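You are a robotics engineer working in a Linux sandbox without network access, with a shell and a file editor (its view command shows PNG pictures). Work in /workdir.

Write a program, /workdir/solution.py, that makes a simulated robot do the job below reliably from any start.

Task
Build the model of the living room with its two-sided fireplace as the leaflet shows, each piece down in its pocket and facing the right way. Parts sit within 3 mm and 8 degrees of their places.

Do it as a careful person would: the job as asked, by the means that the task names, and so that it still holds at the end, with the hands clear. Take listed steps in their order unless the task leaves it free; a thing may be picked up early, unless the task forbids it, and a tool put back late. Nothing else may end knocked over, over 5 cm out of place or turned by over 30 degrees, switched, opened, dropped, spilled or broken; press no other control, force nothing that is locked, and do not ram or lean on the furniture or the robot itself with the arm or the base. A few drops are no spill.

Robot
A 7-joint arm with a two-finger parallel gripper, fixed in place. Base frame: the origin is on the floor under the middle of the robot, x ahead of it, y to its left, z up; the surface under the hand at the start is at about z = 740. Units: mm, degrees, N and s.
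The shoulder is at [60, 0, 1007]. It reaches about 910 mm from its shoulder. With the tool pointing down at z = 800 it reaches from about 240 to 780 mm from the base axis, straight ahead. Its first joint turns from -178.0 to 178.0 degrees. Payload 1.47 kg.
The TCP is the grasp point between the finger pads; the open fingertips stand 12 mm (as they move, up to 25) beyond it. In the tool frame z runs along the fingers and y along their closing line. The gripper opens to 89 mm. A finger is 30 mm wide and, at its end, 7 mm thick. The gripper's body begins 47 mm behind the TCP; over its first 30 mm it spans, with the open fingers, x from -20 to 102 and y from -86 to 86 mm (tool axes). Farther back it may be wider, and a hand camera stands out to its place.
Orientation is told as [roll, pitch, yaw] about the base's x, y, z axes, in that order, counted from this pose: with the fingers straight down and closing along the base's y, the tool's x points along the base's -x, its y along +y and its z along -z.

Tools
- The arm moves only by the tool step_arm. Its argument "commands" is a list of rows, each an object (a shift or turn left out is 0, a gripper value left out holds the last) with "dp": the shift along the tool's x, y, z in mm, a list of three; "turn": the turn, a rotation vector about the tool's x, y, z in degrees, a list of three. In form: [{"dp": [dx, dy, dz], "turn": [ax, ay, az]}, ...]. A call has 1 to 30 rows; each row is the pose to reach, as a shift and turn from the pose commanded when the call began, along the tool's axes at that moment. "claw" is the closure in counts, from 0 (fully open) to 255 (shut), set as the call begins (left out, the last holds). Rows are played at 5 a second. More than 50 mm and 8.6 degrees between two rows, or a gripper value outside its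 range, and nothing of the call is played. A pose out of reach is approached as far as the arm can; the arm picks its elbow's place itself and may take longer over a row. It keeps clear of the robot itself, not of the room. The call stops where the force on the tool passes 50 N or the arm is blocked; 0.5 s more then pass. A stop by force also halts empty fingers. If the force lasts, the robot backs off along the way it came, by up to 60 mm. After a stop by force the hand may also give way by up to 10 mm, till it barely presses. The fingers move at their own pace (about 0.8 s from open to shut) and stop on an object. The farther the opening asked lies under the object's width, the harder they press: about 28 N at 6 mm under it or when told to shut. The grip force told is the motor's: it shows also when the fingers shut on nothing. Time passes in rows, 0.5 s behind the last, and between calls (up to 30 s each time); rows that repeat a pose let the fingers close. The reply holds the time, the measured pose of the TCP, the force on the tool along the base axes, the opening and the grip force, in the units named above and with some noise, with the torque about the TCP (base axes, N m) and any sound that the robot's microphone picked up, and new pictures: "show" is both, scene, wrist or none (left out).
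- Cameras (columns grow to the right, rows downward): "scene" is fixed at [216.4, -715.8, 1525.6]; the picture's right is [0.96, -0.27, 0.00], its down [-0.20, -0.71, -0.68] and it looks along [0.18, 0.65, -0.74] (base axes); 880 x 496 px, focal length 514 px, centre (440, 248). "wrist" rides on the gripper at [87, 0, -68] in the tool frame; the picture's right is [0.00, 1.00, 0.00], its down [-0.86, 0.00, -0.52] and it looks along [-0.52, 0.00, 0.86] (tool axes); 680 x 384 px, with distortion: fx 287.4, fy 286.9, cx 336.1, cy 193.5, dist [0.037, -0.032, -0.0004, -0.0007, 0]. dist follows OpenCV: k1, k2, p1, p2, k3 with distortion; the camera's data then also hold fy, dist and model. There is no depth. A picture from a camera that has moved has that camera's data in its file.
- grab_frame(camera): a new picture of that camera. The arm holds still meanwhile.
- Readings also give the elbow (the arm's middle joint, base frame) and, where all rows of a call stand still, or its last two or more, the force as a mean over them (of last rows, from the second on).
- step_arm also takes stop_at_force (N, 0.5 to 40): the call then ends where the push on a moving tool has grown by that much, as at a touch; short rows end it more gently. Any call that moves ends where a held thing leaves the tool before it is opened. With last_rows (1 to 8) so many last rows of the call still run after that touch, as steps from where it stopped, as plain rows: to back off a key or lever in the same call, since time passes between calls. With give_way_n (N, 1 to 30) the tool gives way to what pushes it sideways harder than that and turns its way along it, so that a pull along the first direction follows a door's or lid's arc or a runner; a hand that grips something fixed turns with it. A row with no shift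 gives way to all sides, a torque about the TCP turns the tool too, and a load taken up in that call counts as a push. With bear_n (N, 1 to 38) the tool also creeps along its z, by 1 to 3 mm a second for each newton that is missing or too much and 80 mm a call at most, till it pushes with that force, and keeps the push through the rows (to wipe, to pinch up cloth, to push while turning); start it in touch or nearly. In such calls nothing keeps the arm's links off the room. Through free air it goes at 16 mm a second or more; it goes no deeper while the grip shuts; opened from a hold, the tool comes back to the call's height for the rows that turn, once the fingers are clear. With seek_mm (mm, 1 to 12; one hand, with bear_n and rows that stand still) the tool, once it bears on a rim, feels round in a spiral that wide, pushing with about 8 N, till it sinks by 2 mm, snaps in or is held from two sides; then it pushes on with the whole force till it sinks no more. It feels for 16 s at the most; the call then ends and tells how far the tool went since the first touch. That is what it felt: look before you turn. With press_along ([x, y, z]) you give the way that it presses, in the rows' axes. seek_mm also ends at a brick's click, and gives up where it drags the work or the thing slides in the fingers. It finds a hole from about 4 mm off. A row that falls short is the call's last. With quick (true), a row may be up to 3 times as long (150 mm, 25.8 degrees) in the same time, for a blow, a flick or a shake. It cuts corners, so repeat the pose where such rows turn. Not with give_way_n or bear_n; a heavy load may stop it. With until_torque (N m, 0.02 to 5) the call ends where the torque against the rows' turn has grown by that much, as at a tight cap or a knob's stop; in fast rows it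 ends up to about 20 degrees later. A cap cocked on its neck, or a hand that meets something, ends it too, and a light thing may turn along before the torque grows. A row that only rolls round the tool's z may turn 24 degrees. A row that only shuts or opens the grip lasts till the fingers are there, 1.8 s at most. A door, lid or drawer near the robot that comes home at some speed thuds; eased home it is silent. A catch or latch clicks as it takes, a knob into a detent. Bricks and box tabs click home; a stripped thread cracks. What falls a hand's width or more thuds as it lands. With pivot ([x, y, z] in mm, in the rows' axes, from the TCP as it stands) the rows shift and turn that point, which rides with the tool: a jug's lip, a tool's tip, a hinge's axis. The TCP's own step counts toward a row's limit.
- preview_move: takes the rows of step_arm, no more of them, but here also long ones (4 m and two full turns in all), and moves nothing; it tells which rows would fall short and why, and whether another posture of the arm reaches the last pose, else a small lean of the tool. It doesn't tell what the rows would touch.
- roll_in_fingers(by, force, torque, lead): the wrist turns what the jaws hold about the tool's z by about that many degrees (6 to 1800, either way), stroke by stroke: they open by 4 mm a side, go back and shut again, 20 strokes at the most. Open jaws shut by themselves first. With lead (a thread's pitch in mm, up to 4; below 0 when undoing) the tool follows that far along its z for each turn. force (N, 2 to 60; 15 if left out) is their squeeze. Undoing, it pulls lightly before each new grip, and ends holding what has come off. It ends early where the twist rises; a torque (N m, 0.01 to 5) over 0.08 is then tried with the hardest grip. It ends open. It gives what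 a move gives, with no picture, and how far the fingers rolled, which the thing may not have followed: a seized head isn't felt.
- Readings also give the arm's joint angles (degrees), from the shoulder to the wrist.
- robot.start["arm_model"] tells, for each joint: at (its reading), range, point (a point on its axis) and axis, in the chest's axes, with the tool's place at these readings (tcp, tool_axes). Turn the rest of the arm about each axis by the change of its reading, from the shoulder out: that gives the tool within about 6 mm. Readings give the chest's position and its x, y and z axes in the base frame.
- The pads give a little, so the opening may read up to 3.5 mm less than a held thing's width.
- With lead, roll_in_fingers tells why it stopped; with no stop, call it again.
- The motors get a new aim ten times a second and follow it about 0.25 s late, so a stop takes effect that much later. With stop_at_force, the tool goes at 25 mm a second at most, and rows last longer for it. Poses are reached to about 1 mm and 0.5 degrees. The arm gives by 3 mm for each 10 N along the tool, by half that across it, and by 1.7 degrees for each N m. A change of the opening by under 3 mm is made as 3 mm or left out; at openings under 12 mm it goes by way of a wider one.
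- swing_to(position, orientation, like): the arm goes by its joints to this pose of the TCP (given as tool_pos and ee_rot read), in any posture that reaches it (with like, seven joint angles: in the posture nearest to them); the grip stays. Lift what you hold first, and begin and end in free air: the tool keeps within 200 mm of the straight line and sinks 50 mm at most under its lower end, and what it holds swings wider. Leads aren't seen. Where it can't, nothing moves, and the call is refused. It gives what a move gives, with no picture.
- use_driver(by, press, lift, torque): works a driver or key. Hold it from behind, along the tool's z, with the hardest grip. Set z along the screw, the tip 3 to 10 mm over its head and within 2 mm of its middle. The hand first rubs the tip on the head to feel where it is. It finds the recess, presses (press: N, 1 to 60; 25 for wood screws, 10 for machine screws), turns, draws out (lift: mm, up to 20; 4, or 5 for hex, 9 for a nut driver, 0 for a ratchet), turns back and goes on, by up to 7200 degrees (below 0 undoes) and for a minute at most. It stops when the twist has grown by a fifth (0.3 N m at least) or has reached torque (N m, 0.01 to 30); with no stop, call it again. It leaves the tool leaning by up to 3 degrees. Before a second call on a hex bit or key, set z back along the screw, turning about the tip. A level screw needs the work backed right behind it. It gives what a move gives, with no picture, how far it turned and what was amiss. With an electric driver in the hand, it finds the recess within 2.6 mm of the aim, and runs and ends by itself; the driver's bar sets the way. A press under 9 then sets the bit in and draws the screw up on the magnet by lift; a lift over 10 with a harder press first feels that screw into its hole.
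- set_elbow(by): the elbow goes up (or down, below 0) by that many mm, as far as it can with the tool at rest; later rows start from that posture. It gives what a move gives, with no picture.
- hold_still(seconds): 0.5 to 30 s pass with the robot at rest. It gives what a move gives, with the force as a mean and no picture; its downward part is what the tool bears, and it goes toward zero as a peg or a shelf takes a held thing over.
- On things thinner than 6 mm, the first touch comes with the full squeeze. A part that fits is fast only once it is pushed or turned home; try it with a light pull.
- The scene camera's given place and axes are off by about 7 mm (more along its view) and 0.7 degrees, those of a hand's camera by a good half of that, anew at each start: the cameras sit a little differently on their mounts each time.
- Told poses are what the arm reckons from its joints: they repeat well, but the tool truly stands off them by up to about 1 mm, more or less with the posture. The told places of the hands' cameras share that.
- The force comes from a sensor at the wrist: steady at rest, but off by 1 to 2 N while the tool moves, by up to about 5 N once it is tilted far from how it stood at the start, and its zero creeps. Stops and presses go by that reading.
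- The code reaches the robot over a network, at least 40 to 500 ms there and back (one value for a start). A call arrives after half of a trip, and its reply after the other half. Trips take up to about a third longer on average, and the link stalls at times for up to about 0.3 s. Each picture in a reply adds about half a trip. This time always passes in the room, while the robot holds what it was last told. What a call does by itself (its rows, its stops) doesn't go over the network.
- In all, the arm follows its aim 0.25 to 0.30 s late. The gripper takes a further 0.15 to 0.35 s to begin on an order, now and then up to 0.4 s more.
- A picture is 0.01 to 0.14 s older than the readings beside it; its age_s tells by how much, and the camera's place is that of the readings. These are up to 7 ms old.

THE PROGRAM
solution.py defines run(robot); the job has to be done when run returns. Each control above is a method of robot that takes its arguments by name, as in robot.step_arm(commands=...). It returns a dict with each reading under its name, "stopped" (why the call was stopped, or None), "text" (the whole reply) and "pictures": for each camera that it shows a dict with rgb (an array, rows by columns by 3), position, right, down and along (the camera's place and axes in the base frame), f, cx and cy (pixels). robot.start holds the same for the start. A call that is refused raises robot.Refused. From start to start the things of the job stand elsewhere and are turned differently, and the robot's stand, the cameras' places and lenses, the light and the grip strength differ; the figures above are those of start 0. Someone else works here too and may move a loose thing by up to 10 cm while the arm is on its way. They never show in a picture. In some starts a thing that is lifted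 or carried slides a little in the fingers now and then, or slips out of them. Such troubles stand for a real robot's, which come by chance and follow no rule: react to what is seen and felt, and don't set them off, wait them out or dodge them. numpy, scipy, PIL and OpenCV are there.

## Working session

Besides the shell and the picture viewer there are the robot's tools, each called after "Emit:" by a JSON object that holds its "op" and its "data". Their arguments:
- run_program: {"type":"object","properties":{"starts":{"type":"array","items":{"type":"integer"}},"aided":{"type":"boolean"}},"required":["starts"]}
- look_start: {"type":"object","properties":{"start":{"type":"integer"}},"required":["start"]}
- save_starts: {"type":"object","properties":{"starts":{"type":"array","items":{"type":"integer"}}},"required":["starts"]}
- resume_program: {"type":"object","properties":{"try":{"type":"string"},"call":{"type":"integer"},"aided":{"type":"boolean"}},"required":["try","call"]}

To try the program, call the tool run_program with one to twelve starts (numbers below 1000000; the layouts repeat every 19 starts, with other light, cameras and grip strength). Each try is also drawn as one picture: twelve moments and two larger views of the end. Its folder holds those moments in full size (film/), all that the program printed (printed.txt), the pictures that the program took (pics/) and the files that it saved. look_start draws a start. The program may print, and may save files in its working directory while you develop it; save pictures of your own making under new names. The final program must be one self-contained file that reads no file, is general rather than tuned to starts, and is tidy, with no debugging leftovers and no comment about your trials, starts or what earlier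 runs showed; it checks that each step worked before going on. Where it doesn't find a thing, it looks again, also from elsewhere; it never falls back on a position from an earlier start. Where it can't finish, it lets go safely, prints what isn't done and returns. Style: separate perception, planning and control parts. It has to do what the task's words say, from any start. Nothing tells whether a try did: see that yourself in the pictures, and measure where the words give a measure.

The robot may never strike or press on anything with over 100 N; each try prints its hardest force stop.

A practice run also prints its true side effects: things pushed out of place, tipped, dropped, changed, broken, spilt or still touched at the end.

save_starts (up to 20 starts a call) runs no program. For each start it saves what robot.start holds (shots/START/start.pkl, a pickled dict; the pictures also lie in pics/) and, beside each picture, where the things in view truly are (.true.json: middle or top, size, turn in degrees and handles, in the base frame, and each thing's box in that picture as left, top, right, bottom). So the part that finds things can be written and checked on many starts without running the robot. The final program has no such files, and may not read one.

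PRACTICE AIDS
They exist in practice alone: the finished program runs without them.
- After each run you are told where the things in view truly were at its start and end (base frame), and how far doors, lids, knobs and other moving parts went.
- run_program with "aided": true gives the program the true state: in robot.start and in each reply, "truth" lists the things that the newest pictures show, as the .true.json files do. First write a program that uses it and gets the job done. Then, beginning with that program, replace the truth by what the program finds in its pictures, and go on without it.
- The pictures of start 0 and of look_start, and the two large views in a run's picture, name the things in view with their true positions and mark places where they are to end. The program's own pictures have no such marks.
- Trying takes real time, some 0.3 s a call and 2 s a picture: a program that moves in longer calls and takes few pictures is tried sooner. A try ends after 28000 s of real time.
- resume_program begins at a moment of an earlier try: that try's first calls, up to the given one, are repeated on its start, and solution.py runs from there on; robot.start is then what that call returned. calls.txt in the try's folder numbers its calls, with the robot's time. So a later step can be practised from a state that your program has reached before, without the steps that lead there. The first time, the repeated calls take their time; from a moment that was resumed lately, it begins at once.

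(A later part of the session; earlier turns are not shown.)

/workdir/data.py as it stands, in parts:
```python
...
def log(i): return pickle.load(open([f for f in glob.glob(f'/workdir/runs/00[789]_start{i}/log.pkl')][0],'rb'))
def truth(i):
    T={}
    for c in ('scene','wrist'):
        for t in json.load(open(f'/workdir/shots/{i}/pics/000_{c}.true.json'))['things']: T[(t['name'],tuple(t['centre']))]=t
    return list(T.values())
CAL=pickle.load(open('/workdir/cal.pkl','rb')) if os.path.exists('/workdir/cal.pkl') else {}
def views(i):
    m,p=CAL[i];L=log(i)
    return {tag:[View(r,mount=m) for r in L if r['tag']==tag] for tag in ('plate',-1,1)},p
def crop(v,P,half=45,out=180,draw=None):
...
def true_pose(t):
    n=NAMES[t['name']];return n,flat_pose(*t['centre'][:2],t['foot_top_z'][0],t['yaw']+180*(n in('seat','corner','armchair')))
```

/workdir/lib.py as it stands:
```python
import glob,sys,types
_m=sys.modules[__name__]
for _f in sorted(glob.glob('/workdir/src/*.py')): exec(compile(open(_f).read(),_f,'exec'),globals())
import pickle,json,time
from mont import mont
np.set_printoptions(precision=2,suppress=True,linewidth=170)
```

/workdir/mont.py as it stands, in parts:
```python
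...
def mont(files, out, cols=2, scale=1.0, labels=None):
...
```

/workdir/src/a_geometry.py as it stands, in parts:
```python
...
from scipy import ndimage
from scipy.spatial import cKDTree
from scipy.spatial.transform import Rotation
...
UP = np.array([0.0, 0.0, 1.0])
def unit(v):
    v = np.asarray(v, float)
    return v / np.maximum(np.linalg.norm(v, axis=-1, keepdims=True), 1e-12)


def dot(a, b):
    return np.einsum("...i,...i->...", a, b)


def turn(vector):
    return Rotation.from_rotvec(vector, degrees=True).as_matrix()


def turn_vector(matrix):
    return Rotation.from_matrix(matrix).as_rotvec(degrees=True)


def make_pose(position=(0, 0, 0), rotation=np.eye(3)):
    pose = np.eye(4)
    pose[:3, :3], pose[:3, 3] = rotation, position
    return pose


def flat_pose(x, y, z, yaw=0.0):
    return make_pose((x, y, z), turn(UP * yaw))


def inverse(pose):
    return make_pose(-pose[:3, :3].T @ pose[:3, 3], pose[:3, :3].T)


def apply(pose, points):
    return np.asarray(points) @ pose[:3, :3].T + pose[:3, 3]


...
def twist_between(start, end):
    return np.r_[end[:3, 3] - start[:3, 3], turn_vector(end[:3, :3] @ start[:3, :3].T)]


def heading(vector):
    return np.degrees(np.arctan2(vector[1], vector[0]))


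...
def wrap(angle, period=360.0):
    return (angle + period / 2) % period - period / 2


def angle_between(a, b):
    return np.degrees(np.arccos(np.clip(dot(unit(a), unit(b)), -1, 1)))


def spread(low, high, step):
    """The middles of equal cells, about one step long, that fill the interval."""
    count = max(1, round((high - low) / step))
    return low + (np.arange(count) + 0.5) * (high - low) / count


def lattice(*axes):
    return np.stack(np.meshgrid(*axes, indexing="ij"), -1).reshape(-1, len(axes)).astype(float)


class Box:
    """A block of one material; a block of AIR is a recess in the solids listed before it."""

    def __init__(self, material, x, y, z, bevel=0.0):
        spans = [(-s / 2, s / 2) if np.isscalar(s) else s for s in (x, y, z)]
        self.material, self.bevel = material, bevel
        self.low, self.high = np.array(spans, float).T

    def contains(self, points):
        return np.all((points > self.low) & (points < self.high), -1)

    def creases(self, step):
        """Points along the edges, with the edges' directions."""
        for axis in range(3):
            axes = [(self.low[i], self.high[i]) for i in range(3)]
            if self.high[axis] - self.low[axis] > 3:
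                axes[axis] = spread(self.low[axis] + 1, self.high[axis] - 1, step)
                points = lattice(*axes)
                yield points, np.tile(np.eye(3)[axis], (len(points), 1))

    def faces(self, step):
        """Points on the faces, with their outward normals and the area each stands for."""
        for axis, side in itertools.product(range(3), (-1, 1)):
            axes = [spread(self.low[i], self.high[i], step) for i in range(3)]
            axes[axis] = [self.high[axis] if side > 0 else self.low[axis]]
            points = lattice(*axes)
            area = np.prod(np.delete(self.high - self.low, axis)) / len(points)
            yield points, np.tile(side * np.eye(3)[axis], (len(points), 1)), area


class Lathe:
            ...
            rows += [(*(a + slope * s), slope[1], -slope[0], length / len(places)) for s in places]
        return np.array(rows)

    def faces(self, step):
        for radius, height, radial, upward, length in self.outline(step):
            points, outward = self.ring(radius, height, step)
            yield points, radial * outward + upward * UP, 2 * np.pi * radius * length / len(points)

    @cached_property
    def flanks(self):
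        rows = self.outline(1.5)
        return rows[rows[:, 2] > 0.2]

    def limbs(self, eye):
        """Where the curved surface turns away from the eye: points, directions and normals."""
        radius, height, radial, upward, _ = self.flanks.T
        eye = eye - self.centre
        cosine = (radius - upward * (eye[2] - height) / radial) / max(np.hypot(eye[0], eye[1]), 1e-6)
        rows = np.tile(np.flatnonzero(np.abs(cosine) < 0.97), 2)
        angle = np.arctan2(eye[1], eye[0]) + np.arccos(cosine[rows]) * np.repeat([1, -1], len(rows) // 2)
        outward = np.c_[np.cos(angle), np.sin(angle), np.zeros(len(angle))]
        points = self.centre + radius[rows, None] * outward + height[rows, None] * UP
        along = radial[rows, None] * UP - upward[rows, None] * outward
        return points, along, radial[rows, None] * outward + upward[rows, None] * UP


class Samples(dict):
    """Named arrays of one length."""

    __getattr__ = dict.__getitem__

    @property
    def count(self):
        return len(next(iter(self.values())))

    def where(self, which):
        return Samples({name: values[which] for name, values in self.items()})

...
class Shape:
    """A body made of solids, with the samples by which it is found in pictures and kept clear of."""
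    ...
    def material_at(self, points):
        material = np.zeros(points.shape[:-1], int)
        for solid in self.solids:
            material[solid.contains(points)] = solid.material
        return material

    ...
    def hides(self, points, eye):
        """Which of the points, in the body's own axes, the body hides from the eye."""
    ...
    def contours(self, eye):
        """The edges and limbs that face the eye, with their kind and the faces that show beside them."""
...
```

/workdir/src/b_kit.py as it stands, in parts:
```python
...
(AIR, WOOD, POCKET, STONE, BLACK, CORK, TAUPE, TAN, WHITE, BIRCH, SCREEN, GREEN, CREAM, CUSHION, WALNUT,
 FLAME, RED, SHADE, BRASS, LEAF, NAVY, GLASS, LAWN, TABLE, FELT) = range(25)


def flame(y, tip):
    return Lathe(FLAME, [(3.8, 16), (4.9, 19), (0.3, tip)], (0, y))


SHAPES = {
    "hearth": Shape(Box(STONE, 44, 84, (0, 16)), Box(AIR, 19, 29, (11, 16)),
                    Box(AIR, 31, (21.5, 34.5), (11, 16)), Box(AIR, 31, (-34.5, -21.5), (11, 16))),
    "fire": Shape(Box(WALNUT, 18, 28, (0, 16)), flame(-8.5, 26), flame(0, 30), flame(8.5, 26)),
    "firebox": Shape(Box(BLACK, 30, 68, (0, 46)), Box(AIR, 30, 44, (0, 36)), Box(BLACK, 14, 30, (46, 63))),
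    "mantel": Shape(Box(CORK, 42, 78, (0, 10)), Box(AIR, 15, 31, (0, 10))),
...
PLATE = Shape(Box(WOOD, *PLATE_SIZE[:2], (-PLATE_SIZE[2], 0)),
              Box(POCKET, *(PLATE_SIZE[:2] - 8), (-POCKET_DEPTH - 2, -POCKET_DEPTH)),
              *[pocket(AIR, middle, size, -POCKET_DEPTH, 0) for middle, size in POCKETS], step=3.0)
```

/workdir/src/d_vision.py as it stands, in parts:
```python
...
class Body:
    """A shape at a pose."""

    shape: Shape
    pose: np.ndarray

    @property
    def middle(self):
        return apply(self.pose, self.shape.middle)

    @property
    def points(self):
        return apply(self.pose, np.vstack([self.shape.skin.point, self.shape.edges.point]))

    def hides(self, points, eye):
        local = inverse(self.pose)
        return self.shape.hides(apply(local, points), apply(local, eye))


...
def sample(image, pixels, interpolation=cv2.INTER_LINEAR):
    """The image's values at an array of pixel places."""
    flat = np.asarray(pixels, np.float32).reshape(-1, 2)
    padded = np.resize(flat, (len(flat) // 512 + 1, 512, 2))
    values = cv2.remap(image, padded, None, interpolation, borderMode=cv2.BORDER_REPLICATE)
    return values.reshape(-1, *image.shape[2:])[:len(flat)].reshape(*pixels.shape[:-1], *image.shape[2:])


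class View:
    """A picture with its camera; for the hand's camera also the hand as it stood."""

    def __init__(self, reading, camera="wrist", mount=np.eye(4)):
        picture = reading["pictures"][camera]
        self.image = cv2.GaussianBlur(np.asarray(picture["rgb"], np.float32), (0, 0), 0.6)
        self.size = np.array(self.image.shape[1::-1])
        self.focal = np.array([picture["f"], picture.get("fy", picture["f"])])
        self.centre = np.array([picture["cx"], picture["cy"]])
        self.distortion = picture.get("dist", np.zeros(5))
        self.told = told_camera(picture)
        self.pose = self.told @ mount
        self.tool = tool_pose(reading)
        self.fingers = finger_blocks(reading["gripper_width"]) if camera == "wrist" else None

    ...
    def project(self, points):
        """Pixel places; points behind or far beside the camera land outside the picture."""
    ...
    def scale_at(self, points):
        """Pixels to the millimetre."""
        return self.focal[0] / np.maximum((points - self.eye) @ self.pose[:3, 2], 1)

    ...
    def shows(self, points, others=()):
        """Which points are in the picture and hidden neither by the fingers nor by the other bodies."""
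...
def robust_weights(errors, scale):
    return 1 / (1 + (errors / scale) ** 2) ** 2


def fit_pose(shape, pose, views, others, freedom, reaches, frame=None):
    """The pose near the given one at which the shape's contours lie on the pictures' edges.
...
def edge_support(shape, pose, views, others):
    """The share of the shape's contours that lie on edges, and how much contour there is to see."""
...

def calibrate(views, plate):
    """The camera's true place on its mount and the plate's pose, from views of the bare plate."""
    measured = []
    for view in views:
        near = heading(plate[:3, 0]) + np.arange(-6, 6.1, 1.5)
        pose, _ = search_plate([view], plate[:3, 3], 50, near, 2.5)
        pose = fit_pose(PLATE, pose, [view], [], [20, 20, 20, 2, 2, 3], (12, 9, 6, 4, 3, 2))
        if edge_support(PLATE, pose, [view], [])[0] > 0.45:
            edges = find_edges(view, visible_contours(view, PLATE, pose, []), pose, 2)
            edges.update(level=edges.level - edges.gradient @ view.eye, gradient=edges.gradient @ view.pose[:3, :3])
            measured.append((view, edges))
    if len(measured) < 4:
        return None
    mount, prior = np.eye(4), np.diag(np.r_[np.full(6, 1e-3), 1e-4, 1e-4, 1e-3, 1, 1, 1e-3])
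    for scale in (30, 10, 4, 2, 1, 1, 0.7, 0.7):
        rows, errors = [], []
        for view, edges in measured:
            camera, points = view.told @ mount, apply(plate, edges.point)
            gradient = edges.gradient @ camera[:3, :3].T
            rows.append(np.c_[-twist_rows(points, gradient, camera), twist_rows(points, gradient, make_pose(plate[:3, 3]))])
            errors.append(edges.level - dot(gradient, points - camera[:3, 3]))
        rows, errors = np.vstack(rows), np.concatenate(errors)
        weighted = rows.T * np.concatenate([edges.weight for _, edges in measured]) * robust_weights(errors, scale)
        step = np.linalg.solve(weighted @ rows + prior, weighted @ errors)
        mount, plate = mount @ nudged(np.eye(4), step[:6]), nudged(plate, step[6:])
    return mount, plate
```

```bash
cd /workdir && python3 - <<'E'
s=open('src/b_kit.py').read()
s=s.replace('''def flame(y, tip):''','''# How each material's upper faces look in the light that gives the plate its colour here.
PAINTS = {WOOD: (190, 156, 110), POCKET: (93, 81, 73), STONE: (141, 135, 127), BLACK: (60, 60, 59), CORK: (172, 124, 77),
          TAUPE: (161, 142, 119), TAN: (180, 133, 88), WHITE: (215, 211, 203), BIRCH: (199, 164, 119),
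          SCREEN: (125, 122, 128), GREEN: (130, 156, 84), CREAM: (200, 186, 155), CUSHION: (140, 66, 48),
          WALNUT: (89, 68, 57), FLAME: (205, 122, 52), RED: (165, 66, 58), SHADE: (168, 91, 61), BRASS: (160, 122, 48),
          LEAF: (78, 108, 66), NAVY: (62, 69, 84), GLASS: (140, 170, 175), LAWN: (88, 112, 62), FELT: (125, 124, 121)}


def flame(y, tip):''')
s=s.replace("GLASS, LAWN, TABLE, FELT) = range(25)","GLASS, LAWN, FELT) = range(24)")
s=s.rstrip()+'''
TRAY_FLOOR = 5.0
TRAY = Shape(Box(WOOD, 233, 323, (0, 10)), Box(FELT, 220, 310, (4, TRAY_FLOOR)), Box(AIR, 220, 310, (TRAY_FLOOR, 10)), step=3.0)


'''
open('src/b_kit.py','w').write(s)

s=open('src/a_geometry.py').read()
s=s.replace('''    @cached_property
    def core(self):''','''    @cached_property
    def folds(self):
        """In how many ways the body looks the same when turned about its upright axis; 0 if it is round."""
        inside = self.skin.point - 0.3 * self.skin.normal
        alike = [np.mean(self.material_at(inside @ turn(UP * angle)) == self.material_at(inside)) > 0.995 for angle in (37, 180)]
        return 0 if alike[0] else 2 if alike[1] else 1

    @cached_property
    def rests(self):
        """The poses in which the body lies still on level ground under its middle, the upright one first."""
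        cells = np.argwhere(self.core) + 0.5 + self.low
        corners = self.edges.point[ConvexHull(self.edges.point).vertices]
        tips = lattice(*[np.arange(-24, 25)] * 2, [0])
        sides = {0: [(90, 0, 0)], 2: [(90, 0, 0), (0, 90, 0)], 1: [(90, 0, 0), (0, 90, 0), (-90, 0, 0), (0, -90, 0)]}
        rests = [np.eye(4)]
        for side in sides[self.folds] + [(180, 0, 0)]:
            rotations = turn(tips) @ turn(side)
            heights = (rotations[:, 2] @ (cells.mean(0) - corners).T).max(1) + 0.004 * np.linalg.norm(tips, axis=1)
            dips = (ndimage.minimum_filter(heights.reshape(49, 49), 5).ravel() == heights) & (np.abs(tips).max(1) < 24)
            if dips.any():
                rotation = rotations[np.where(dips, heights, np.inf).argmin()]
                rests.append(make_pose(np.r_[-(rotation @ self.middle)[:2], -(corners @ rotation[2]).min()], rotation))
        return rests

    @cached_property
    def core(self):''')
s=s.replace("from scipy.spatial import cKDTree","from scipy.spatial import ConvexHull, cKDTree")
s=s.replace('''class Box:''','''def thinned(points, step):
    """The indices of one point for each cell of that size."""
    return np.unique(np.floor(points / step + 0.37), axis=0, return_index=True)[1]


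class Box:''')
open('src/a_geometry.py','w').write(s)

s=open('src/d_vision.py').read()
s=s.replace('''    def __init__(self, reading, camera="wrist", mount=np.eye(4)):
        picture = reading["pictures"][camera]
        self.image = cv2.GaussianBlur(np.asarray(picture["rgb"], np.float32), (0, 0), 0.6)''','''    def __init__(self, reading, camera="wrist", mount=np.eye(4), gain=1.0):
        picture = reading["pictures"][camera]
        self.image = cv2.GaussianBlur((picture["rgb"] * gain).astype(np.float32), (0, 0), 0.6)''')
s=s.replace('''    pose: np.ndarray

    @property
    def middle''','''    pose: np.ndarray
    kind: str = ""

    @property
    def middle''')
s=s.replace('''def calibrate(''','''def white_balance(views, plate):
    """The gains that give the bare plate its usual colour."""
    skin = PLATE.skin
    points = apply(plate, skin.point[(skin.normal[:, 2] > 0.9) & (skin.material == WOOD)][::7])
    return PAINTS[WOOD] / np.median([np.median(sample(v.image, v.project(points[v.shows(points)])), 0) for v in views], 0)


def calibrate(''')
open('src/d_vision.py','w').write(s)
E
cat > src/e_finding.py <<'E'
# ======================================================================================
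# Perception: finding the trays and the pieces
# ======================================================================================

CELL, LAYER = 2.5, 3.0


def colour_codes(colours):
    return (np.clip(colours, 0, 255).astype(np.int32) >> 2) @ np.array([4096, 64, 1], np.int32)


@cache
def likeness(material, darkest):
    """For each colour code, how well it passes for the material: in shade, in full light or with a sheen."""
    colours, paint, best = lattice(*[np.arange(2, 256, 4)] * 3), np.array(PAINTS[material], float), np.inf
    for sheen in (0, 12, 24) if material in (RED, LEAF, GREEN, BRASS, NAVY, SHADE) else (0, 8):
        shade = np.clip((colours - sheen) @ paint / (paint @ paint), darkest, 1.15)
        error = np.linalg.norm(colours - sheen - shade[:, None] * paint, axis=1)
        best = np.minimum(best, error / (4 + 0.035 * shade * paint.max() + 12 * (material in (SCREEN, GLASS))))
    return robust_weights(best, 2.0).astype(np.float32)


def colour_support(shape, pose, views, others):
    """How well the colours seen on the shape's faces fit their materials."""
    skin, scores, weights = shape.skin, [0.0], [1e-6]
    points, normals = apply(pose, skin.point), skin.normal @ pose[:3, :3].T
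    for view in views:
        facing = dot(normals, unit(view.eye - points))
        seen = facing > 0.25
        seen[seen] = view.shows(points[seen] + 0.3 * normals[seen], [Body(shape, pose), *others])
        codes = colour_codes(sample(view.image, view.project(points[seen])))
        for material in set(skin.material[seen]):
            these = skin.material[seen] == material
            scores.extend(likeness(material, 0.42)[codes[these]])
            weights.extend((facing * skin.area)[seen][these])
    return np.average(scores, weights=weights)


@cache
def top_view(shape, rest):
    """The resting shape from above: places and materials of its top, of its surroundings, and its level edges."""
    pose = shape.rests[rest]
    eye, step = apply(inverse(pose), 5000 * UP), np.clip(shape.radius / 7, 3.5, 6)
    skin = shape.skin.where(shape.skin.normal @ pose[2, :3] > 0.5)
    skin = skin.where(~shape.hides(skin.point + 0.3 * skin.normal, eye))
    top = Samples(point=apply(pose, skin.point), material=skin.material)
    edges = shape.contours(eye)
    edges = edges.where((np.abs(edges.along @ pose[2, :3]) < 0.5) & (edges.bend > -10))
    outward = unit(edges.outward @ pose[:3, :3].T * [1, 1, 0])
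    edges = Samples(point=apply(pose, edges.point), angle=heading((edges.along @ pose[:3, :3].T).T),
                    outward=outward, material=edges.materials.max(1))
    beside = Samples(point=edges.point + 5 * edges.outward, material=edges.material)
    beside = beside.where(cKDTree(top.point[:, :2]).query(beside.point[:, :2])[0] > 4.5)
    return [part.where(thinned(part.point, size * step)) for part, size in ((top, 1.2), (beside, 1.5), (edges, 1))]


class Evidence:
    """The colours and level edges on which several views agree, in layers above a patch of ground."""

    def __init__(self, views, frame, half_size, ground):
        self.frame, self.border = frame, round(60 / CELL)
        axes = [CELL * np.arange(-n - self.border, n + self.border + 1) for n in np.round(np.divide(half_size, CELL))]
        self.ground = apply(frame, lattice(*axes, [0])).reshape(len(axes[0]), len(axes[1]), 3)
        self.ground[..., 2] = ground(self.ground)
        self.views = [(view, cv2.GaussianBlur(view.image, (0, 0), 0.5 * CELL * view.scale_at(frame[:3, 3]).clip(0.5, 2)))
                      for view in views]
        self.layer, self.colour = cache(self.layer), cache(self.colour)

    def layer(self, level):
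        """Each view's colour codes and share of the vote, and the edges' doubled angles as two parts."""
        codes, shares, edges = [], [], []
        for view, image in self.views:
            pixels = view.project(self.ground + UP * level * LAYER)
            colours = sample(image, pixels)
            shades = np.log(colours + 15)
            shades = 3 * shades - 2 * shades.mean(-1, keepdims=True)
            dx, dy = (cv2.Sobel(shades, -1, *order, scale=0.125) for order in ((0, 1), (1, 0)))
            xx, yy, xy = dot(dx, dx), dot(dy, dy), dot(dx, dy)
            edges.append(np.array([yy - xx, -2 * xy]) / (xx + yy + 0.006))
            codes.append(colour_codes(colours))
            shares.append(cv2.erode(sample(view.open_mask, pixels, cv2.INTER_NEAREST), np.ones((3, 3))))
        shares = np.array(shares, np.float32) / np.maximum(np.sum(shares, 0), min(2.5, len(shares))).astype(np.float32)
        return np.array(codes), shares, (shares[:, None] * edges).sum(0)

    def colour(self, material, level):
        codes, shares, _ = self.layer(level)
        return (likeness(material, 0.6)[codes] * shares).sum(0)

    def scores(self, shape, rest, yaw):
        """For each place on the patch, how well the shape, resting there so turned, explains the views."""
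        size = np.array(self.ground.shape[:2]) - 2 * self.border
        top, beside, edges = top_view(shape, rest)

        def windows(part):
            cells = np.rint(part.point @ turn(UP * yaw).T / [CELL, CELL, LAYER]).astype(int)
            corners = np.clip(cells[:, :2] + self.border, 0, 2 * self.border)
            return [(level, np.s_[..., i:i + size[0], j:j + size[1]]) for (i, j), level in zip(corners, cells[:, 2])]

        inside, outside = (sum(self.colour(material, level)[window] for material, (level, window)
                               in zip(part.material, windows(part))) / max(part.count, 1) for part in (top, beside))
        doubled = direction_parts(2 * (edges.angle + yaw))
        outline = sum(np.tensordot(parts, self.layer(level)[2][window], 1)
                      for parts, (level, window) in zip(doubled, windows(edges))) / edges.count
        return (np.maximum(outline, 0) + 0.5 * np.maximum(inside - outside, 0)) * (0.25 + inside)

    def guesses(self, shape, rests, count):
        """The most promising poses of the shape, as (score, pose), the best first."""
        options = []
        for rest in rests:
            period = 360 if rest else 360 / shape.folds if shape.folds else 1
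            width = np.linalg.norm(top_view(shape, rest)[2].point[:, :2], axis=1).max()
            for yaw in spread(0, period, np.degrees(4.5 / width)):
                scores = self.scores(shape, rest, yaw)
                peaks = np.flatnonzero(scores == cv2.dilate(scores, np.ones((9, 9))))
                for peak in peaks[np.argsort(-scores.flat[peaks])[:3]]:
                    place = self.ground[tuple(np.add(np.unravel_index(peak, scores.shape), self.border))]
                    options.append((scores.flat[peak], flat_pose(*place, yaw + heading(self.frame[:3, 0])) @ shape.rests[rest]))
        chosen = []
        for score, pose in sorted(options, key=lambda option: -option[0]):
            if len(chosen) < count and not any(alike(shape, pose, other, 12, 35) for _, other in chosen):
                chosen.append((score, pose))
        return chosen


def direction_parts(angles):
    return np.c_[np.cos(np.radians(angles)), np.sin(np.radians(angles))].astype(np.float32)


def nearest_twin(shape, pose, other):
    """Of the poses in which the shape looks just as in this one, the nearest to the other."""
    between = pose[:3, :3].T @ other[:3, :3]
    spin = heading([between[0, 0] + between[1, 1], between[1, 0] - between[0, 1]])
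    return pose @ flat_pose(0, 0, 0, spin - (wrap(spin, 360 / shape.folds) if shape.folds else 0))


def alike(shape, pose, other, distance, angle):
    turned = twist_between(nearest_twin(shape, pose, other), other)[3:]
    apart = apply(pose, shape.middle) - apply(other, shape.middle)
    return np.linalg.norm(apart) < distance and np.linalg.norm(turned) < angle


def find_tray(views, table, side):
    """The tray on one side of the plate, by the wood of its rim; None if there is none."""
    frame = table @ flat_pose(side * 320, 0, 0)
    ground = apply(frame, lattice(*[CELL * np.arange(-130, 131)] * 2, [TRAY.high[2]]))
    wood = np.mean([likeness(WOOD, 0.6)[colour_codes(sample(v.image, v.project(ground)))] for v in views], 0).reshape(261, -1)
    wood = np.maximum(cv2.morphologyEx(wood, cv2.MORPH_TOPHAT, np.ones((7, 7))), 0)
    rim = (TRAY.material_at(lattice(*[CELL * np.arange(-85, 86)] * 2, [8])) == WOOD).reshape(171, -1).astype(np.float32)
    found = []
    for yaw in np.arange(-30, 30.1, 1):
        turned = cv2.warpAffine(rim / rim.sum(), cv2.getRotationMatrix2D((85, 85), yaw, 1), rim.shape)
        _, score, _, (column, row) = cv2.minMaxLoc(cv2.matchTemplate(wood, turned, cv2.TM_CCORR))
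        found.append((score, CELL * (row - 45), CELL * (column - 45), yaw))
    score, x, y, yaw = max(found)
    pose = fit_pose(TRAY, frame @ flat_pose(x, y, 0, yaw), views, [], [5, 5, 0.01, 0.01, 0.01, 1], (3, 2, 2))
    return Body(TRAY, pose, "tray") if score > 0.2 else None


E
cat >> data.py <<'E'
def scene(i):
    m,p=CAL[i];L=log(i);g=white_balance([View(r,mount=m) for r in L[:7]],p)
    V={tag:[View(r,mount=m,gain=g) for r in L if r['tag']==tag] for tag in ('plate',-1,1)}
    table=flat_pose(*p[:2,3],p[2,3]-20,heading(p[:3,0]))
    return V,p,table
E
cat > t.py <<'E'
from data import *
for n,s in SHAPES.items(): print(n,s.folds,[turn_vector(r[:3,:3]).round().tolist() for r in s.rests[1:]],[p.count for p in top_view(s,0)])
for i in (0,11):
    V,p,table=scene(i);T=[true_pose(t) for t in truth(i)]
    for side in (-1,1):
        t=time.time();tray=find_tray(V[side],table,side);print(twist_between(np.eye(4),inverse(table)@tray.pose),time.time()-t)
        def ground(P):
            z=np.full(P.shape[:-1],table[2,3])
            for b,h in ((tray,5),(Body(PLATE,p),20)):
                z+=h*(np.abs(apply(inverse(b.pose),P)[...,:2])<b.shape.high[:2]).all(-1)
            return z
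        E=Evidence(V[side],table@flat_pose(side*345,-10,0),(175,200),ground)
        for n,s in SHAPES.items():
            G=E.guesses(s,[0],5)
            print(' ',n,' '.join(f"{sc:.2f}"+('*' if any(m==n and alike(s,q,q2,6,12) for m,q2 in T) else '') for sc,q in G),round(time.time()-t,1))
E
python3 t.py
```

```text
hearth 2 [[90.0, 0.0, 0.0], [0.0, 90.0, 0.0], [180.0, 0.0, 0.0]] [110, 30, 87]
fire 2 [[90.0, 0.0, 0.0], [0.0, 90.0, 0.0], [180.0, 0.0, 0.0]] [46, 17, 48]
firebox 2 [[90.0, 0.0, 0.0], [0.0, 90.0, 0.0], [180.0, 0.0, 0.0]] [61, 23, 46]
mantel 1 [[90.0, 0.0, 0.0], [0.0, 90.0, 0.0], [-90.0, 0.0, 0.0], [0.0, -90.0, 0.0], [180.0, 0.0, 0.0]] [74, 34, 67]
chimney 2 [[90.0, 0.0, 0.0], [0.0, 90.0, 0.0], [180.0, 0.0, 0.0]] [45, 22, 32]
corner 1 [[90.0, 0.0, 0.0], [0.0, 90.0, 0.0], [-90.0, 0.0, 0.0], [0.0, -90.0, 0.0], [180.0, 0.0, 0.0]] [49, 33, 46]
seat 1 [[90.0, 0.0, 0.0], [0.0, 90.0, 0.0], [-90.0, 0.0, 0.0], [0.0, -90.0, 0.0]] [49, 38, 41]
coffee table 2 [[90.0, 0.0, 0.0], [0.0, 90.0, 0.0], [180.0, 0.0, 0.0]] [63, 48, 72]
media unit 2 [[90.0, 0.0, 0.0], [0.0, 90.0, 0.0], [180.0, 0.0, 0.0]] [60, 30, 55]
television 1 [[96.0, 0.0, 0.0], [0.0, 90.0, 0.0], [-96.0, -0.0, -0.0], [0.0, -90.0, 0.0], [180.0, 0.0, 0.0]] [25, 22, 38]
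armchair 1 [[90.0, 0.0, 0.0], [0.0, 90.0, 0.0], [-90.0, 0.0, 0.0], [0.0, -90.0, 0.0]] [53, 23, 46]
ottoman 0 [[94.0, -4.0, 4.0], [180.0, 0.0, 0.0]] [29, 22, 23]
pedestal 0 [[79.0, 0.0, 0.0], [180.0, 0.0, 0.0]] [47, 23, 43]
vase 0 [[83.0, 2.0, -2.0], [180.0, 0.0, 0.0]] [13, 37, 32]
window 1 [[106.0, 0.0, 0.0], [0.0, 90.0, 0.0], [-90.0, 0.0, 0.0], [0.0, -90.0, 0.0]] [60, 32, 115]
lamp 0 [[90.0, 2.0, -2.0], [180.0, 0.0, 0.0]] [11, 47, 45]
plant 0 [[88.0, -3.0, 3.0], [180.0, 0.0, 0.0]] [11, 37, 38]
[-335.14  -20.01    0.01   -0.      0.     -2.74] 0.5162110328674316
  hearth 1.02* 0.50 0.50 0.43 0.40 0.7
  fire 0.55* 0.18 0.15 0.14 0.13 0.9
  firebox 0.17 0.14 0.09 0.09 0.09 1.0
  mantel 0.27 0.26 0.25 0.24 0.24 1.2
  chimney 0.30 0.22 0.22 0.20 0.19 1.3
  corner 1.01* 0.85 0.75 0.74 0.70 1.4
  seat 1.20* 1.03* 0.86 0.84 0.68 1.5
  coffee table 1.13* 0.45 0.41 0.37 0.36 1.5
  media unit 1.36* 0.48 0.46 0.35 0.35 1.6
  television 0.20 0.18 0.18 0.17 0.17 1.7
  armchair 0.89* 0.33 0.33 0.23 0.22 1.9
  ottoman 1.42* 0.21 0.15 2.0
  pedestal 0.18 0.16 0.08 2.0
  vase 0.22 0.14 0.11 2.0
  window 0.15 0.15 0.15 0.14 0.14 2.3
  lamp 0.06 0.05 0.05 2.5
  plant 0.94 0.10 0.07 2.5
[319.74 -12.87   0.01   0.     0.    -1.65] 0.22396254539489746
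  hearth 0.38 0.36 0.34 0.29 0.29 0.4
  fire 0.25 0.13 0.13 0.12 0.10 0.5
  firebox 0.90* 0.28 0.24 0.22 0.21 0.6
  mantel 1.31 1.29* 0.30 0.29 0.27 0.8
  chimney 1.12* 0.37 0.35 0.26 0.26 0.8
  corner 0.26 0.26 0.21 0.20 0.19 0.9
  seat 0.31 0.31 0.28 0.27 0.25 1.0
  coffee table 0.40 0.35 0.34 0.33 0.33 1.1
  media unit 0.20 0.18 0.18 0.17 0.17 1.2
  television 0.92 0.86* 0.42 0.42 0.42 1.3
  armchair 0.83* 0.34 0.33 0.32 0.30 1.4
  ottoman 1.38* 0.20 0.12 1.4
  pedestal 0.96* 0.16 0.09 1.4
  vase 0.97 0.21 0.14 1.4
  window 0.33 0.29 0.14 0.14 0.14 1.7
  lamp 0.97 0.05 0.05 1.8
  plant 0.12 0.09 0.06 1.8
[-323.63   -7.13    0.01    0.      0.     -0.03] 0.2297506332397461
  hearth 1.07* 0.53 0.46 0.37 0.31 0.4
  fire 0.48* 0.18 0.13 0.12 0.12 0.5
  firebox 0.10 0.10 0.10 0.10 0.09 0.6
  mantel 0.30 0.26 0.25 0.25 0.23 0.9
  chimney 0.33 0.27 0.25 0.24 0.24 0.9
  corner 0.95* 0.79 0.75 0.74 0.70 1.0
  seat 1.11* 0.98* 0.85 0.82 0.69 1.1
  coffee table 1.13* 0.49 0.45 0.42 0.38 1.1
  media unit 1.37* 0.55 0.34 0.32 0.30 1.2
  television 0.29 0.27 0.21 0.21 0.21 1.3
  armchair 0.88* 0.30 0.29 0.23 0.22 1.5
  ottoman 1.41* 0.23 0.16 1.5
  pedestal 0.18 0.16 0.09 1.5
  vase 0.20 0.14 0.12 1.5
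  window 0.16 0.14 0.14 0.14 0.13 1.8
  lamp 0.06 0.05 0.05 1.9
  plant 0.96 0.10 0.09 1.9
[316.67 -13.19   0.01   0.     0.    -0.  ] 0.21973061561584473
  hearth 0.35 0.34 0.32 0.32 0.30 0.4
  fire 0.26 0.16 0.15 0.13 0.12 0.5
  firebox 0.87* 0.28 0.25 0.24 0.24 0.6
  mantel 1.35* 1.32 0.32 0.30 0.29 0.8
  chimney 1.08* 0.35 0.26 0.26 0.26 0.9
  corner 0.24 0.23 0.21 0.20 0.20 1.0
  seat 0.29 0.29 0.29 0.27 0.26 1.0
  coffee table 0.39 0.39 0.34 0.32 0.29 1.1
  media unit 0.24 0.21 0.20 0.18 0.18 1.2
  television 1.05 0.97* 0.39 0.38 0.38 1.3
  armchair 0.81* 0.38 0.38 0.35 0.32 1.4
  ottoman 1.27* 0.20 0.12 1.4
  pedestal 1.37* 0.12 0.11 1.4
  vase 1.03 0.22 0.12 1.4
  window 0.29 0.19 0.16 0.15 0.15 1.7
  lamp 1.01 0.08 0.06 1.8
  plant 0.12 0.08 0.08 1.8
```

```bash
cd /workdir && python3 - <<'E'
s=open('src/a_geometry.py').read()
s=s.replace("> 0.995 for angle","> 0.96 for angle")
s=s.replace("tips = lattice(*[np.arange(-24, 25)] * 2, [0])","span = np.arange(-24, 25)\n        tips = lattice(span, span if self.folds else [0], [0])")
s=s.replace("heights.reshape(49, 49)","heights.reshape(len(span), -1)")
open('src/a_geometry.py','w').write(s)
E
cat > t.py <<'E'
from data import *
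print({n:s.folds for n,s in SHAPES.items()})
ims=[]
for i in (0,11,2,5):
    V,p,table=scene(i);side=1
    tray=find_tray(V[side],table,side)
    def ground(P):
        z=np.full(P.shape[:-1],table[2,3])
        for b,h in ((tray,5),(Body(PLATE,p),20)):
            z+=h*(np.abs(apply(inverse(b.pose),P)[...,:2])<b.shape.high[:2]).all(-1)
        return z
    E=Evidence(V[side],table@flat_pose(side*345,-10,0),(175,200),ground)
    s=SHAPES['window'];G=E.guesses(s,[0],3)
    for sc,q in G:
        q=fit_pose(s,q,V[side],[],[5,5,3,3,3,5],(5,4,3,2));print(i,sc,edge_support(s,q,V[side],[]),colour_support(s,q,V[side],[]),twist_between(np.eye(4),inverse(table)@q))
    q=fit_pose(s,G[0][1],V[side],[],[5,5,3,3,3,5],(5,4,3,2))
    ims+=[crop(v,apply(q,s.middle),75,210,[(Body(s,q),(0,0,255))]) for v in V[side]]
mont(ims,'v/a.png',7)
E
python3 t.py
```

```text
{'hearth': 2, 'fire': 2, 'firebox': 2, 'mantel': 2, 'chimney': 2, 'corner': 1, 'seat': 1, 'coffee table': 2, 'media unit': 2, 'television': 1, 'armchair': 1, 'ottoman': 0, 'pedestal': 0, 'vase': 0, 'window': 1, 'lamp': 0, 'plant': 0}
0 0.33485326 (np.float64(0.8409014369964495), np.float64(877.3527152742118)) 0.8428626699374862 [278.76  81.64   5.06   0.02  -1.11 175.04]
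0 0.2902253 (np.float64(0.6067441818769018), np.float64(1110.953830635824)) 0.4879607581736437 [277.23  63.84   5.07  -0.73   0.11  -4.9 ]
0 0.1421576 (np.float64(0.21373613243986433), np.float64(822.7618920282634)) 0.4625145639248292 [ 318.52 -151.46   -0.61   -1.33    0.32   -1.79]
11 0.29143274 (np.float64(0.8757342108468757), np.float64(685.5347095439637)) 0.914611069323921 [266.21 126.26   5.23  -0.04  -1.34 171.53]
11 0.18723199 (np.float64(0.2939249695240965), np.float64(1069.83584635072)) 0.430834441182311 [267.66 120.03   3.64   0.9   -1.89  -8.25]
11 0.15600641 (np.float64(0.49972185302032646), np.float64(753.693986308429)) 0.8483653323339857 [288.51 123.07   5.2   -0.06  -1.48 171.53]
2 0.8263349 (np.float64(0.8065655115969755), np.float64(1007.584331692955)) 0.7394776296265814 [269.92 108.28   5.07  -0.07  -0.04  -1.98]
2 0.39129698 (np.float64(0.2586884134905431), np.float64(908.6652358175951)) 0.5368304566799533 [266.26  98.26   7.66  -2.49   1.03 178.45]
2 0.22905521 (np.float64(0.5878038609169735), np.float64(1018.1141640617799)) 0.4087848143284082 [270.31 119.     4.48   0.13   6.49 177.95]
5 0.86588734 (np.float64(0.7827464888865261), np.float64(992.3388303031815)) 0.7664882336289263 [236.21  67.28   4.79   0.23  -0.18  94.58]
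5 0.4201843 (np.float64(0.38724402559407406), np.float64(828.3060691303172)) 0.5002854318380148 [244.27  67.4    2.89  -2.29   1.87 -85.5 ]
5 0.23493361 (np.float64(0.3310128349454565), np.float64(1036.2985585821934)) 0.4930849694754624 [221.65  63.96   3.37  -1.43   1.08 112.64]
```

View /workdir/v/a.png

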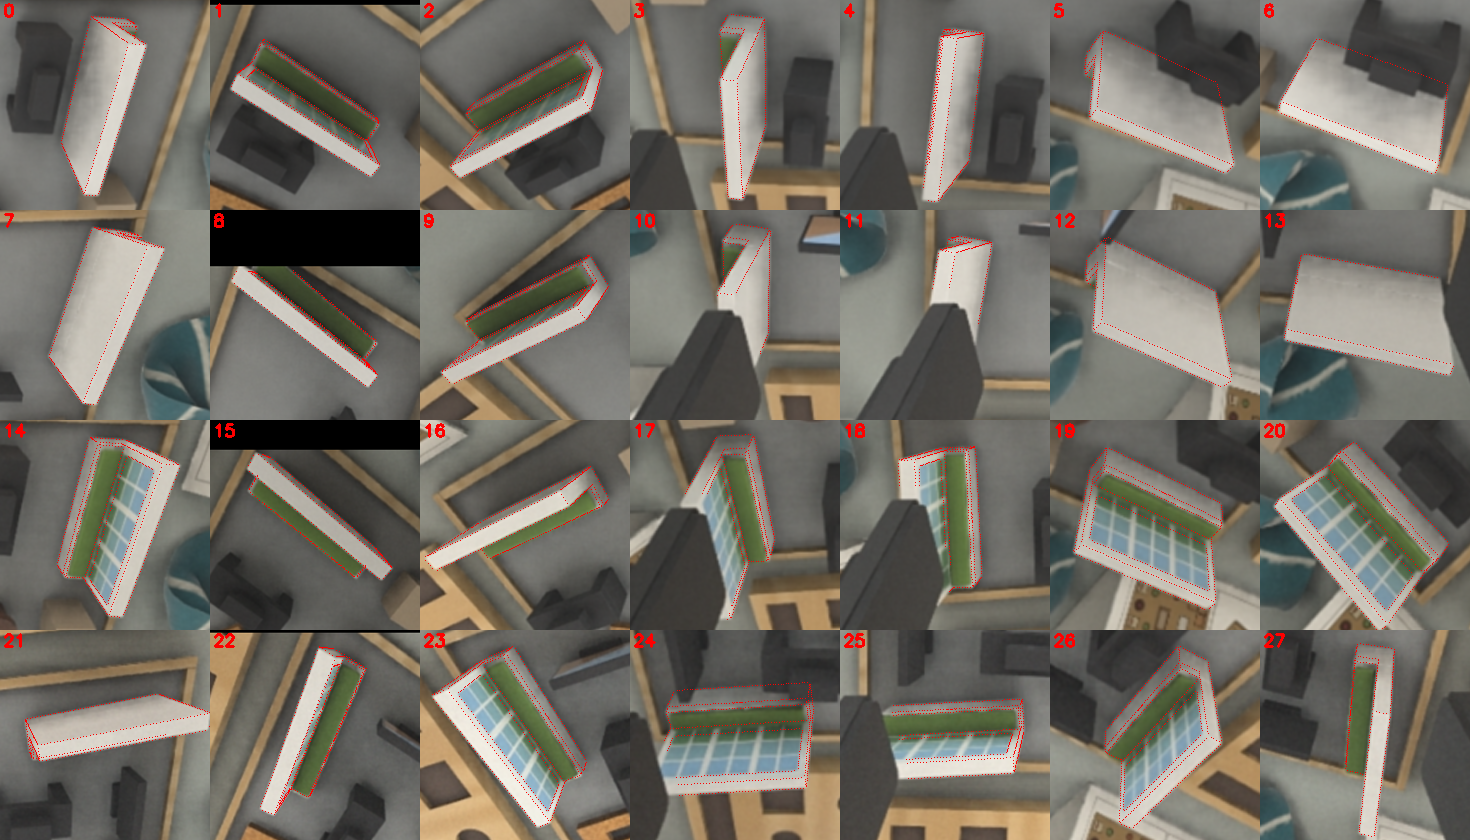

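```bash
cd /workdir && python3 - <<'E'
s=open('src/d_vision.py').read()
s=s.replace('''    def hides(self, points, eye):
        local = inverse(self.pose)''','''    def covers(self, points):
        """Which of the points lie over or under the body's bounding box."""
        return np.all(np.abs(apply(inverse(self.pose), points) - self.shape.middle)[..., :2] < self.shape.high[:2], -1)

    def overlaps(self, other):
        if np.linalg.norm(self.middle - other.middle) > self.shape.radius + other.shape.radius:
            return False
        inner = apply(inverse(other.pose) @ self.pose, self.shape.skin.point - 2 * self.shape.skin.normal)
        return np.mean(other.shape.material_at(inner) != AIR) > 0.04

    def hides(self, points, eye):
        local = inverse(self.pose)''')
open('src/d_vision.py','w').write(s)
s=open('src/e_finding.py').read()
s=s.replace('''def find_tray(''','''def settle(shape, pose, views, others, ground, reaches):
    """The shape's pose by the views: flat on its ground if they allow that, else as they show it."""
    free = fit_pose(shape, pose, views, others, [5, 5, 3, 3, 3, 6], reaches)
    rest = max(shape.rests, key=lambda rest: rest[2, :3] @ free[2, :3])
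    middle, between = apply(free, shape.middle), free[:3, :3] @ rest[:3, :3].T
    yaw = heading([between[0, 0] + between[1, 1], between[1, 0] - between[0, 1]])
    flat = flat_pose(*middle[:2], ground(middle), yaw) @ rest
    gaps = (apply(flat, shape.edges.point) - apply(free, shape.edges.point))
    if np.abs(gaps).max() > 5:
        return free
    flat = fit_pose(shape, flat, views, others, [2, 2, 0.4, 0.01, 0.01, 3], (2, 2))
    supports = [edge_support(shape, option, views, others)[0] for option in (flat, free)]
    return flat if supports[0] > supports[1] - 0.04 else free


def credit(body, views, others):
    """From 0 to 1, how well the views bear the body out."""
    support, amount = edge_support(body.shape, body.pose, views, others)
    return support * min(1, amount / 15) * colour_support(body.shape, body.pose, views, others)


def recognise(evidence, views, kinds, known, ground, lying):
    """Pieces of the listed kinds that stand, or else lie, on the evidence's patch."""
    guesses = []
    for kind in sorted(set(kinds)):
        shape = SHAPES[kind]
        rests = range(len(shape.rests)) if lying else [0]
        for score, pose in evidence.guesses(shape, rests, 3 + 2 * kinds.count(kind) + 3 * lying):
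            guesses.append((score, Body(shape, pose, kind)))
    guesses = [(score, body) for score, body in guesses if score > 0.14 and not any(map(body.overlaps, known))]
    rated = []
    for score, body in guesses:
        if not any(better > 1.7 * score and body.overlaps(rival) for better, rival in guesses):
            body = Body(body.shape, fit_pose(body.shape, body.pose, views, known, [5, 5, 3, 3, 3, 6], (5, 4, 3, 2)), body.kind)
            rated.append((credit(body, views, known), body))
    found, kinds = [], list(kinds)
    for score, body in sorted(rated, key=lambda item: -item[0]):
        if score > 0.2 and body.kind in kinds and not any(map(body.overlaps, known + found)):
            body.pose = settle(body.shape, body.pose, views, known + found, ground, (3, 2, 2))
            body.score = (score, credit(body, views, known + found), [round(s,2) for s,b in rated if b is not body and b.overlaps(body) and not (b.kind==body.kind and alike(b.shape,b.pose,body.pose,3,10))])
            if credit(body, views, known + found) > 0.3:
                found.append(body)
                kinds.remove(body.kind)
    return found


def find_tray(''')
open('src/e_finding.py','w').write(s)
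E
cat > det.py <<'E'
from data import *
import sys
ALL=list(SHAPES)+['seat','armchair','ottoman'];R={}
for i in map(int,sys.argv[2:]):
    V,p,table=scene(i);T=[true_pose(t) for t in truth(i)];t=time.time()
    trays=[find_tray(V[side],table,side) for side in (-1,1)];plate=Body(PLATE,p)
    def ground(P): return table[2,3]+np.maximum(20*plate.covers(P),5*np.any([b.covers(P) for b in trays],0))
    Es={side:Evidence(V[side],table@flat_pose(side*360,-10,0),(185,205),ground) for side in (-1,1)}
    left=list(ALL);found=[]
    for lying in (False,True):
        for side in (-1,1):
            f=recognise(Es[side],V[side],left,found,ground,lying);found+=f
            for b in f: left.remove(b.kind)
    out=[]
    for b in found:
        c=[twist_between(q,nearest_twin(b.shape,b.pose,q)) for n,q in T if n==b.kind];e=min(c,key=lambda e:np.linalg.norm(e[:3])) if c else np.zeros(6)
        tilt=angle_between(b.pose[:3,2],UP);bad=np.abs(e).max()>1.3 and np.abs(e[:3]).max()<50
        if bad or tilt>.2 or b.score[1]<.5 or max(b.score[2]+[0])>.8*b.score[0]: out.append(f"   {b.kind} {b.score[0]:.2f} {b.score[1]:.2f} riv {max(b.score[2]+[0])} tilt {tilt:.1f} {e.round(1) if bad else ''}")
    print(i,'missing',left,round(time.time()-t));print('\n'.join(out))
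    R[i]=([(b.kind,b.pose) for b in found],[b.pose for b in trays])
pickle.dump(R,open(sys.argv[1],'wb'))
E
export OMP_NUM_THREADS=1 OPENBLAS_NUM_THREADS=1; python3 det.py d1.pkl 0 1 2 3 4 5 6 7 8 9 > o1 2>&1 & python3 det.py d2.pkl 10 11 12 13 14 15 16 17 18 > o2 2>&1; wait; cat o1 o2
```

```text
0 missing [] 10
   ottoman 0.78 0.78 riv 0 tilt 0.0 [ 0.5 -1.4  0.  -0.   0.  -0. ]
   seat 0.76 0.76 riv 0.56 tilt 0.0 [ 0.5 -1.4 -0.2 -0.  -0.   0.7]
   corner 0.71 0.73 riv 0.61 tilt 0.0 [-0.2 -1.5 -0.2 -0.  -0.   0.6]
   ottoman 0.77 0.77 riv 0 tilt 0.0 [-0.2 -1.5 -0.2  0.   0.  -0. ]
   television 0.68 0.68 riv 0.56 tilt 0.0 
   vase 0.50 0.50 riv 0 tilt 0.0 
1 missing [] 8
   corner 0.73 0.73 riv 0.65 tilt 0.0 
   fire 0.47 0.46 riv 0 tilt 0.0 
   television 0.68 0.68 riv 0.67 tilt 0.0 
2 missing [] 8
   seat 0.77 0.77 riv 0.61 tilt 0.0 [-0.8 -1.4 -0.2 -0.  -0.   0.1]
   corner 0.74 0.74 riv 0.64 tilt 0.0 
   vase 0.50 0.49 riv 0 tilt 0.0 
3 missing [] 8
   hearth 0.77 0.76 riv 0 tilt 0.0 [-1.7 -1.  -1.2 -0.   0.  -1.2]
   ottoman 0.74 0.73 riv 0 tilt 0.0 [-4.3  1.4 -0.7 -0.   0.   0. ]
   seat 0.69 0.68 riv 0.53 tilt 0.0 [-3.2  2.1 -0.9  0.  -0.  -1. ]
   seat 0.67 0.66 riv 0.51 tilt 0.0 [-2.9 -0.5 -1.   0.  -0.  -1.4]
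   armchair 0.63 0.63 riv 0 tilt 0.0 [-1.   1.6 -0.5  0.   0.  -1. ]
   corner 0.62 0.63 riv 0.56 tilt 0.0 [-2.4  2.8 -0.7  0.   0.  -0.9]
   fire 0.45 0.45 riv 0 tilt 0.0 [-1.4  0.4 -0.8 -0.  -0.  -1.1]
   chimney 0.77 0.77 riv 0 tilt 0.0 [ 1.6 -0.8 -0.6  0.  -0.  -1. ]
   mantel 0.76 0.76 riv 0 tilt 0.0 [ 0.5  0.6 -0.7  0.   0.  -1.3]
   ottoman 0.71 0.70 riv 0 tilt 0.0 [ 1.   2.5 -0.6  0.  -0.   0. ]
   armchair 0.66 0.65 riv 0.26 tilt 0.0 [-2.8  1.8 -0.9 -0.   0.  -0.7]
   pedestal 0.65 0.65 riv 0 tilt 0.0 [-0.4  2.1 -0.8  0.   0.  -0. ]
   firebox 0.61 0.59 riv 0 tilt 0.0 [-0.4  2.8 -1.1  0.  -0.  -0.5]
   television 0.60 0.63 riv 0.57 tilt 5.4 [  1.1   0.8   2.2  -3.2  -7.8 179.1]
   vase 0.46 0.45 riv 0.35 tilt 83.0 
4 missing [] 8
   corner 0.69 0.69 riv 0.59 tilt 0.0 
   fire 0.47 0.47 riv 0 tilt 0.0 
   television 0.56 0.59 riv 0.56 tilt 0.0 
   vase 0.45 0.44 riv 0 tilt 0.0 
5 missing [] 8
   seat 0.77 0.76 riv 0.6 tilt 0.0 [-0.6 -1.3 -0.6  0.  -0.   0.4]
   corner 0.71 0.73 riv 0.63 tilt 0.0 
   fire 0.55 0.55 riv 0 tilt 0.0 [-0.2 -1.3 -0.8 -0.  -0.   0.3]
   television 0.76 0.77 riv 0.71 tilt 0.0 [  -0.5    0.    -0.5   -0.    -0.  -179.8]
   vase 0.50 0.49 riv 0 tilt 0.0 
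6 missing [] 8
   hearth 0.88 0.88 riv 0 tilt 0.0 [-0.6 -0.2 -1.4 -0.  -0.   0.4]
   corner 0.73 0.72 riv 0.67 tilt 0.0 [-0.2 -1.1 -1.8 -0.  -0.   0.2]
   firebox 0.61 0.61 riv 0 tilt 0.0 [-0.5  0.2 -1.8  0.  -0.   0.4]
   television 0.50 0.49 riv 0.29 tilt 0.0 
7 missing [] 8
   corner 0.72 0.72 riv 0.63 tilt 0.0 
   television 0.75 0.74 riv 0.74 tilt 0.0 [  -0.3    0.2   -0.4   -0.     0.  -179.7]
8 missing [] 8
   corner 0.65 0.67 riv 0.56 tilt 0.0 
   fire 0.47 0.47 riv 0 tilt 0.0 
   television 0.67 0.67 riv 0.65 tilt 0.0 
   vase 0.49 0.49 riv 0 tilt 0.0 
9 missing [] 8
   corner 0.74 0.74 riv 0.67 tilt 0.0 
   television 0.71 0.70 riv 0.68 tilt 0.0 [ 0.2  1.4 -0.4 -0.  -0.   0.5]
   ottoman 0.62 0.74 riv 0 tilt 0.0 [-0.2 -1.5  0.2 -0.   0.   0. ]
10 missing [] 9
   seat 0.77 0.77 riv 0.57 tilt 0.0 [-1.6 -0.3 -0.  -0.   0.  -0.6]
   corner 0.72 0.73 riv 0.62 tilt 0.0 
   fire 0.56 0.56 riv 0 tilt 0.0 [-1.5  0.3 -0.3  0.  -0.  -0.2]
   ottoman 0.80 0.79 riv 0 tilt 0.0 [ 0.2  1.5 -0.2  0.   0.   0. ]
   vase 0.47 0.49 riv 0 tilt 0.0 
11 missing [] 8
   corner 0.74 0.75 riv 0.65 tilt 0.0 
   window 0.80 0.80 riv 0.13 tilt 0.9 
   firebox 0.73 0.73 riv 0 tilt 5.1 [-1.3  1.8  2.4  4.7  1.9  0.3]
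   television 0.67 0.67 riv 0.59 tilt 0.0 
12 missing [] 7
   corner 0.73 0.73 riv 0.63 tilt 0.0 
   fire 0.51 0.50 riv 0 tilt 0.0 
   firebox 0.66 0.65 riv 0 tilt 0.0 [-0.1 -0.4 -1.3  0.  -0.   0.2]
   vase 0.44 0.44 riv 0 tilt 0.0 
13 missing [] 7
   corner 0.65 0.68 riv 0.54 tilt 0.0 
   fire 0.42 0.43 riv 0 tilt 0.0 
14 missing [] 8
   corner 0.75 0.75 riv 0.66 tilt 0.0 
   television 0.67 0.70 riv 0.58 tilt 0.0 
15 missing [] 7
   hearth 0.91 0.91 riv 0.09 tilt 0.0 [-0.7  0.  -2.  -0.  -0.   0.4]
   media unit 0.89 0.89 riv 0 tilt 0.0 [-0.2 -0.7 -1.8  0.   0.  -0.4]
   coffee table 0.86 0.85 riv 0 tilt 0.0 [-0.8 -0.1 -2.1 -0.  -0.  -0.5]
   seat 0.79 0.79 riv 0.58 tilt 0.0 [-0.3 -0.1 -1.4 -0.  -0.  -0.6]
   seat 0.77 0.76 riv 0.59 tilt 0.0 [-0.8 -1.  -1.5 -0.  -0.  -0.5]
   armchair 0.74 0.74 riv 0 tilt 0.0 [-0.3 -0.5 -1.5  0.   0.  -0.1]
   corner 0.73 0.77 riv 0.63 tilt 0.0 [-0.9 -0.1 -1.5  0.   0.   0.3]
   fire 0.58 0.58 riv 0 tilt 0.0 [-0.8 -0.9 -1.7  0.  -0.  -0.2]
   chimney 0.83 0.83 riv 0 tilt 0.0 [-0.4 -0.6 -1.8  0.  -0.   0.4]
   mantel 0.82 0.82 riv 0 tilt 0.0 [-0.7 -0.5 -1.4  0.  -0.  -0.2]
   television 0.72 0.72 riv 0.61 tilt 0.0 [-0.1  0.1 -2.1 -0.   0.   0.4]
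   firebox 0.68 0.68 riv 0 tilt 0.0 [-0.1 -0.6 -1.8  0.  -0.   0.4]
   vase 0.49 0.48 riv 0 tilt 0.0 
16 missing [] 7
   corner 0.75 0.75 riv 0.68 tilt 0.0 
17 missing [] 7
   corner 0.72 0.73 riv 0.63 tilt 0.0 
   fire 0.49 0.50 riv 0 tilt 0.0 
   television 0.62 0.62 riv 0.57 tilt 0.0 
   firebox 0.51 0.51 riv 0 tilt 5.3 [ 0.5 -1.9  1.9 -5.2 -1.3  0.1]
   vase 0.28 0.33 riv 0 tilt 3.5 
18 missing [] 7
   corner 0.74 0.74 riv 0.64 tilt 0.0 
   television 0.73 0.72 riv 0.7 tilt 0.0 [  -0.1   -0.7   -0.4   -0.     0.  -179.8]
```

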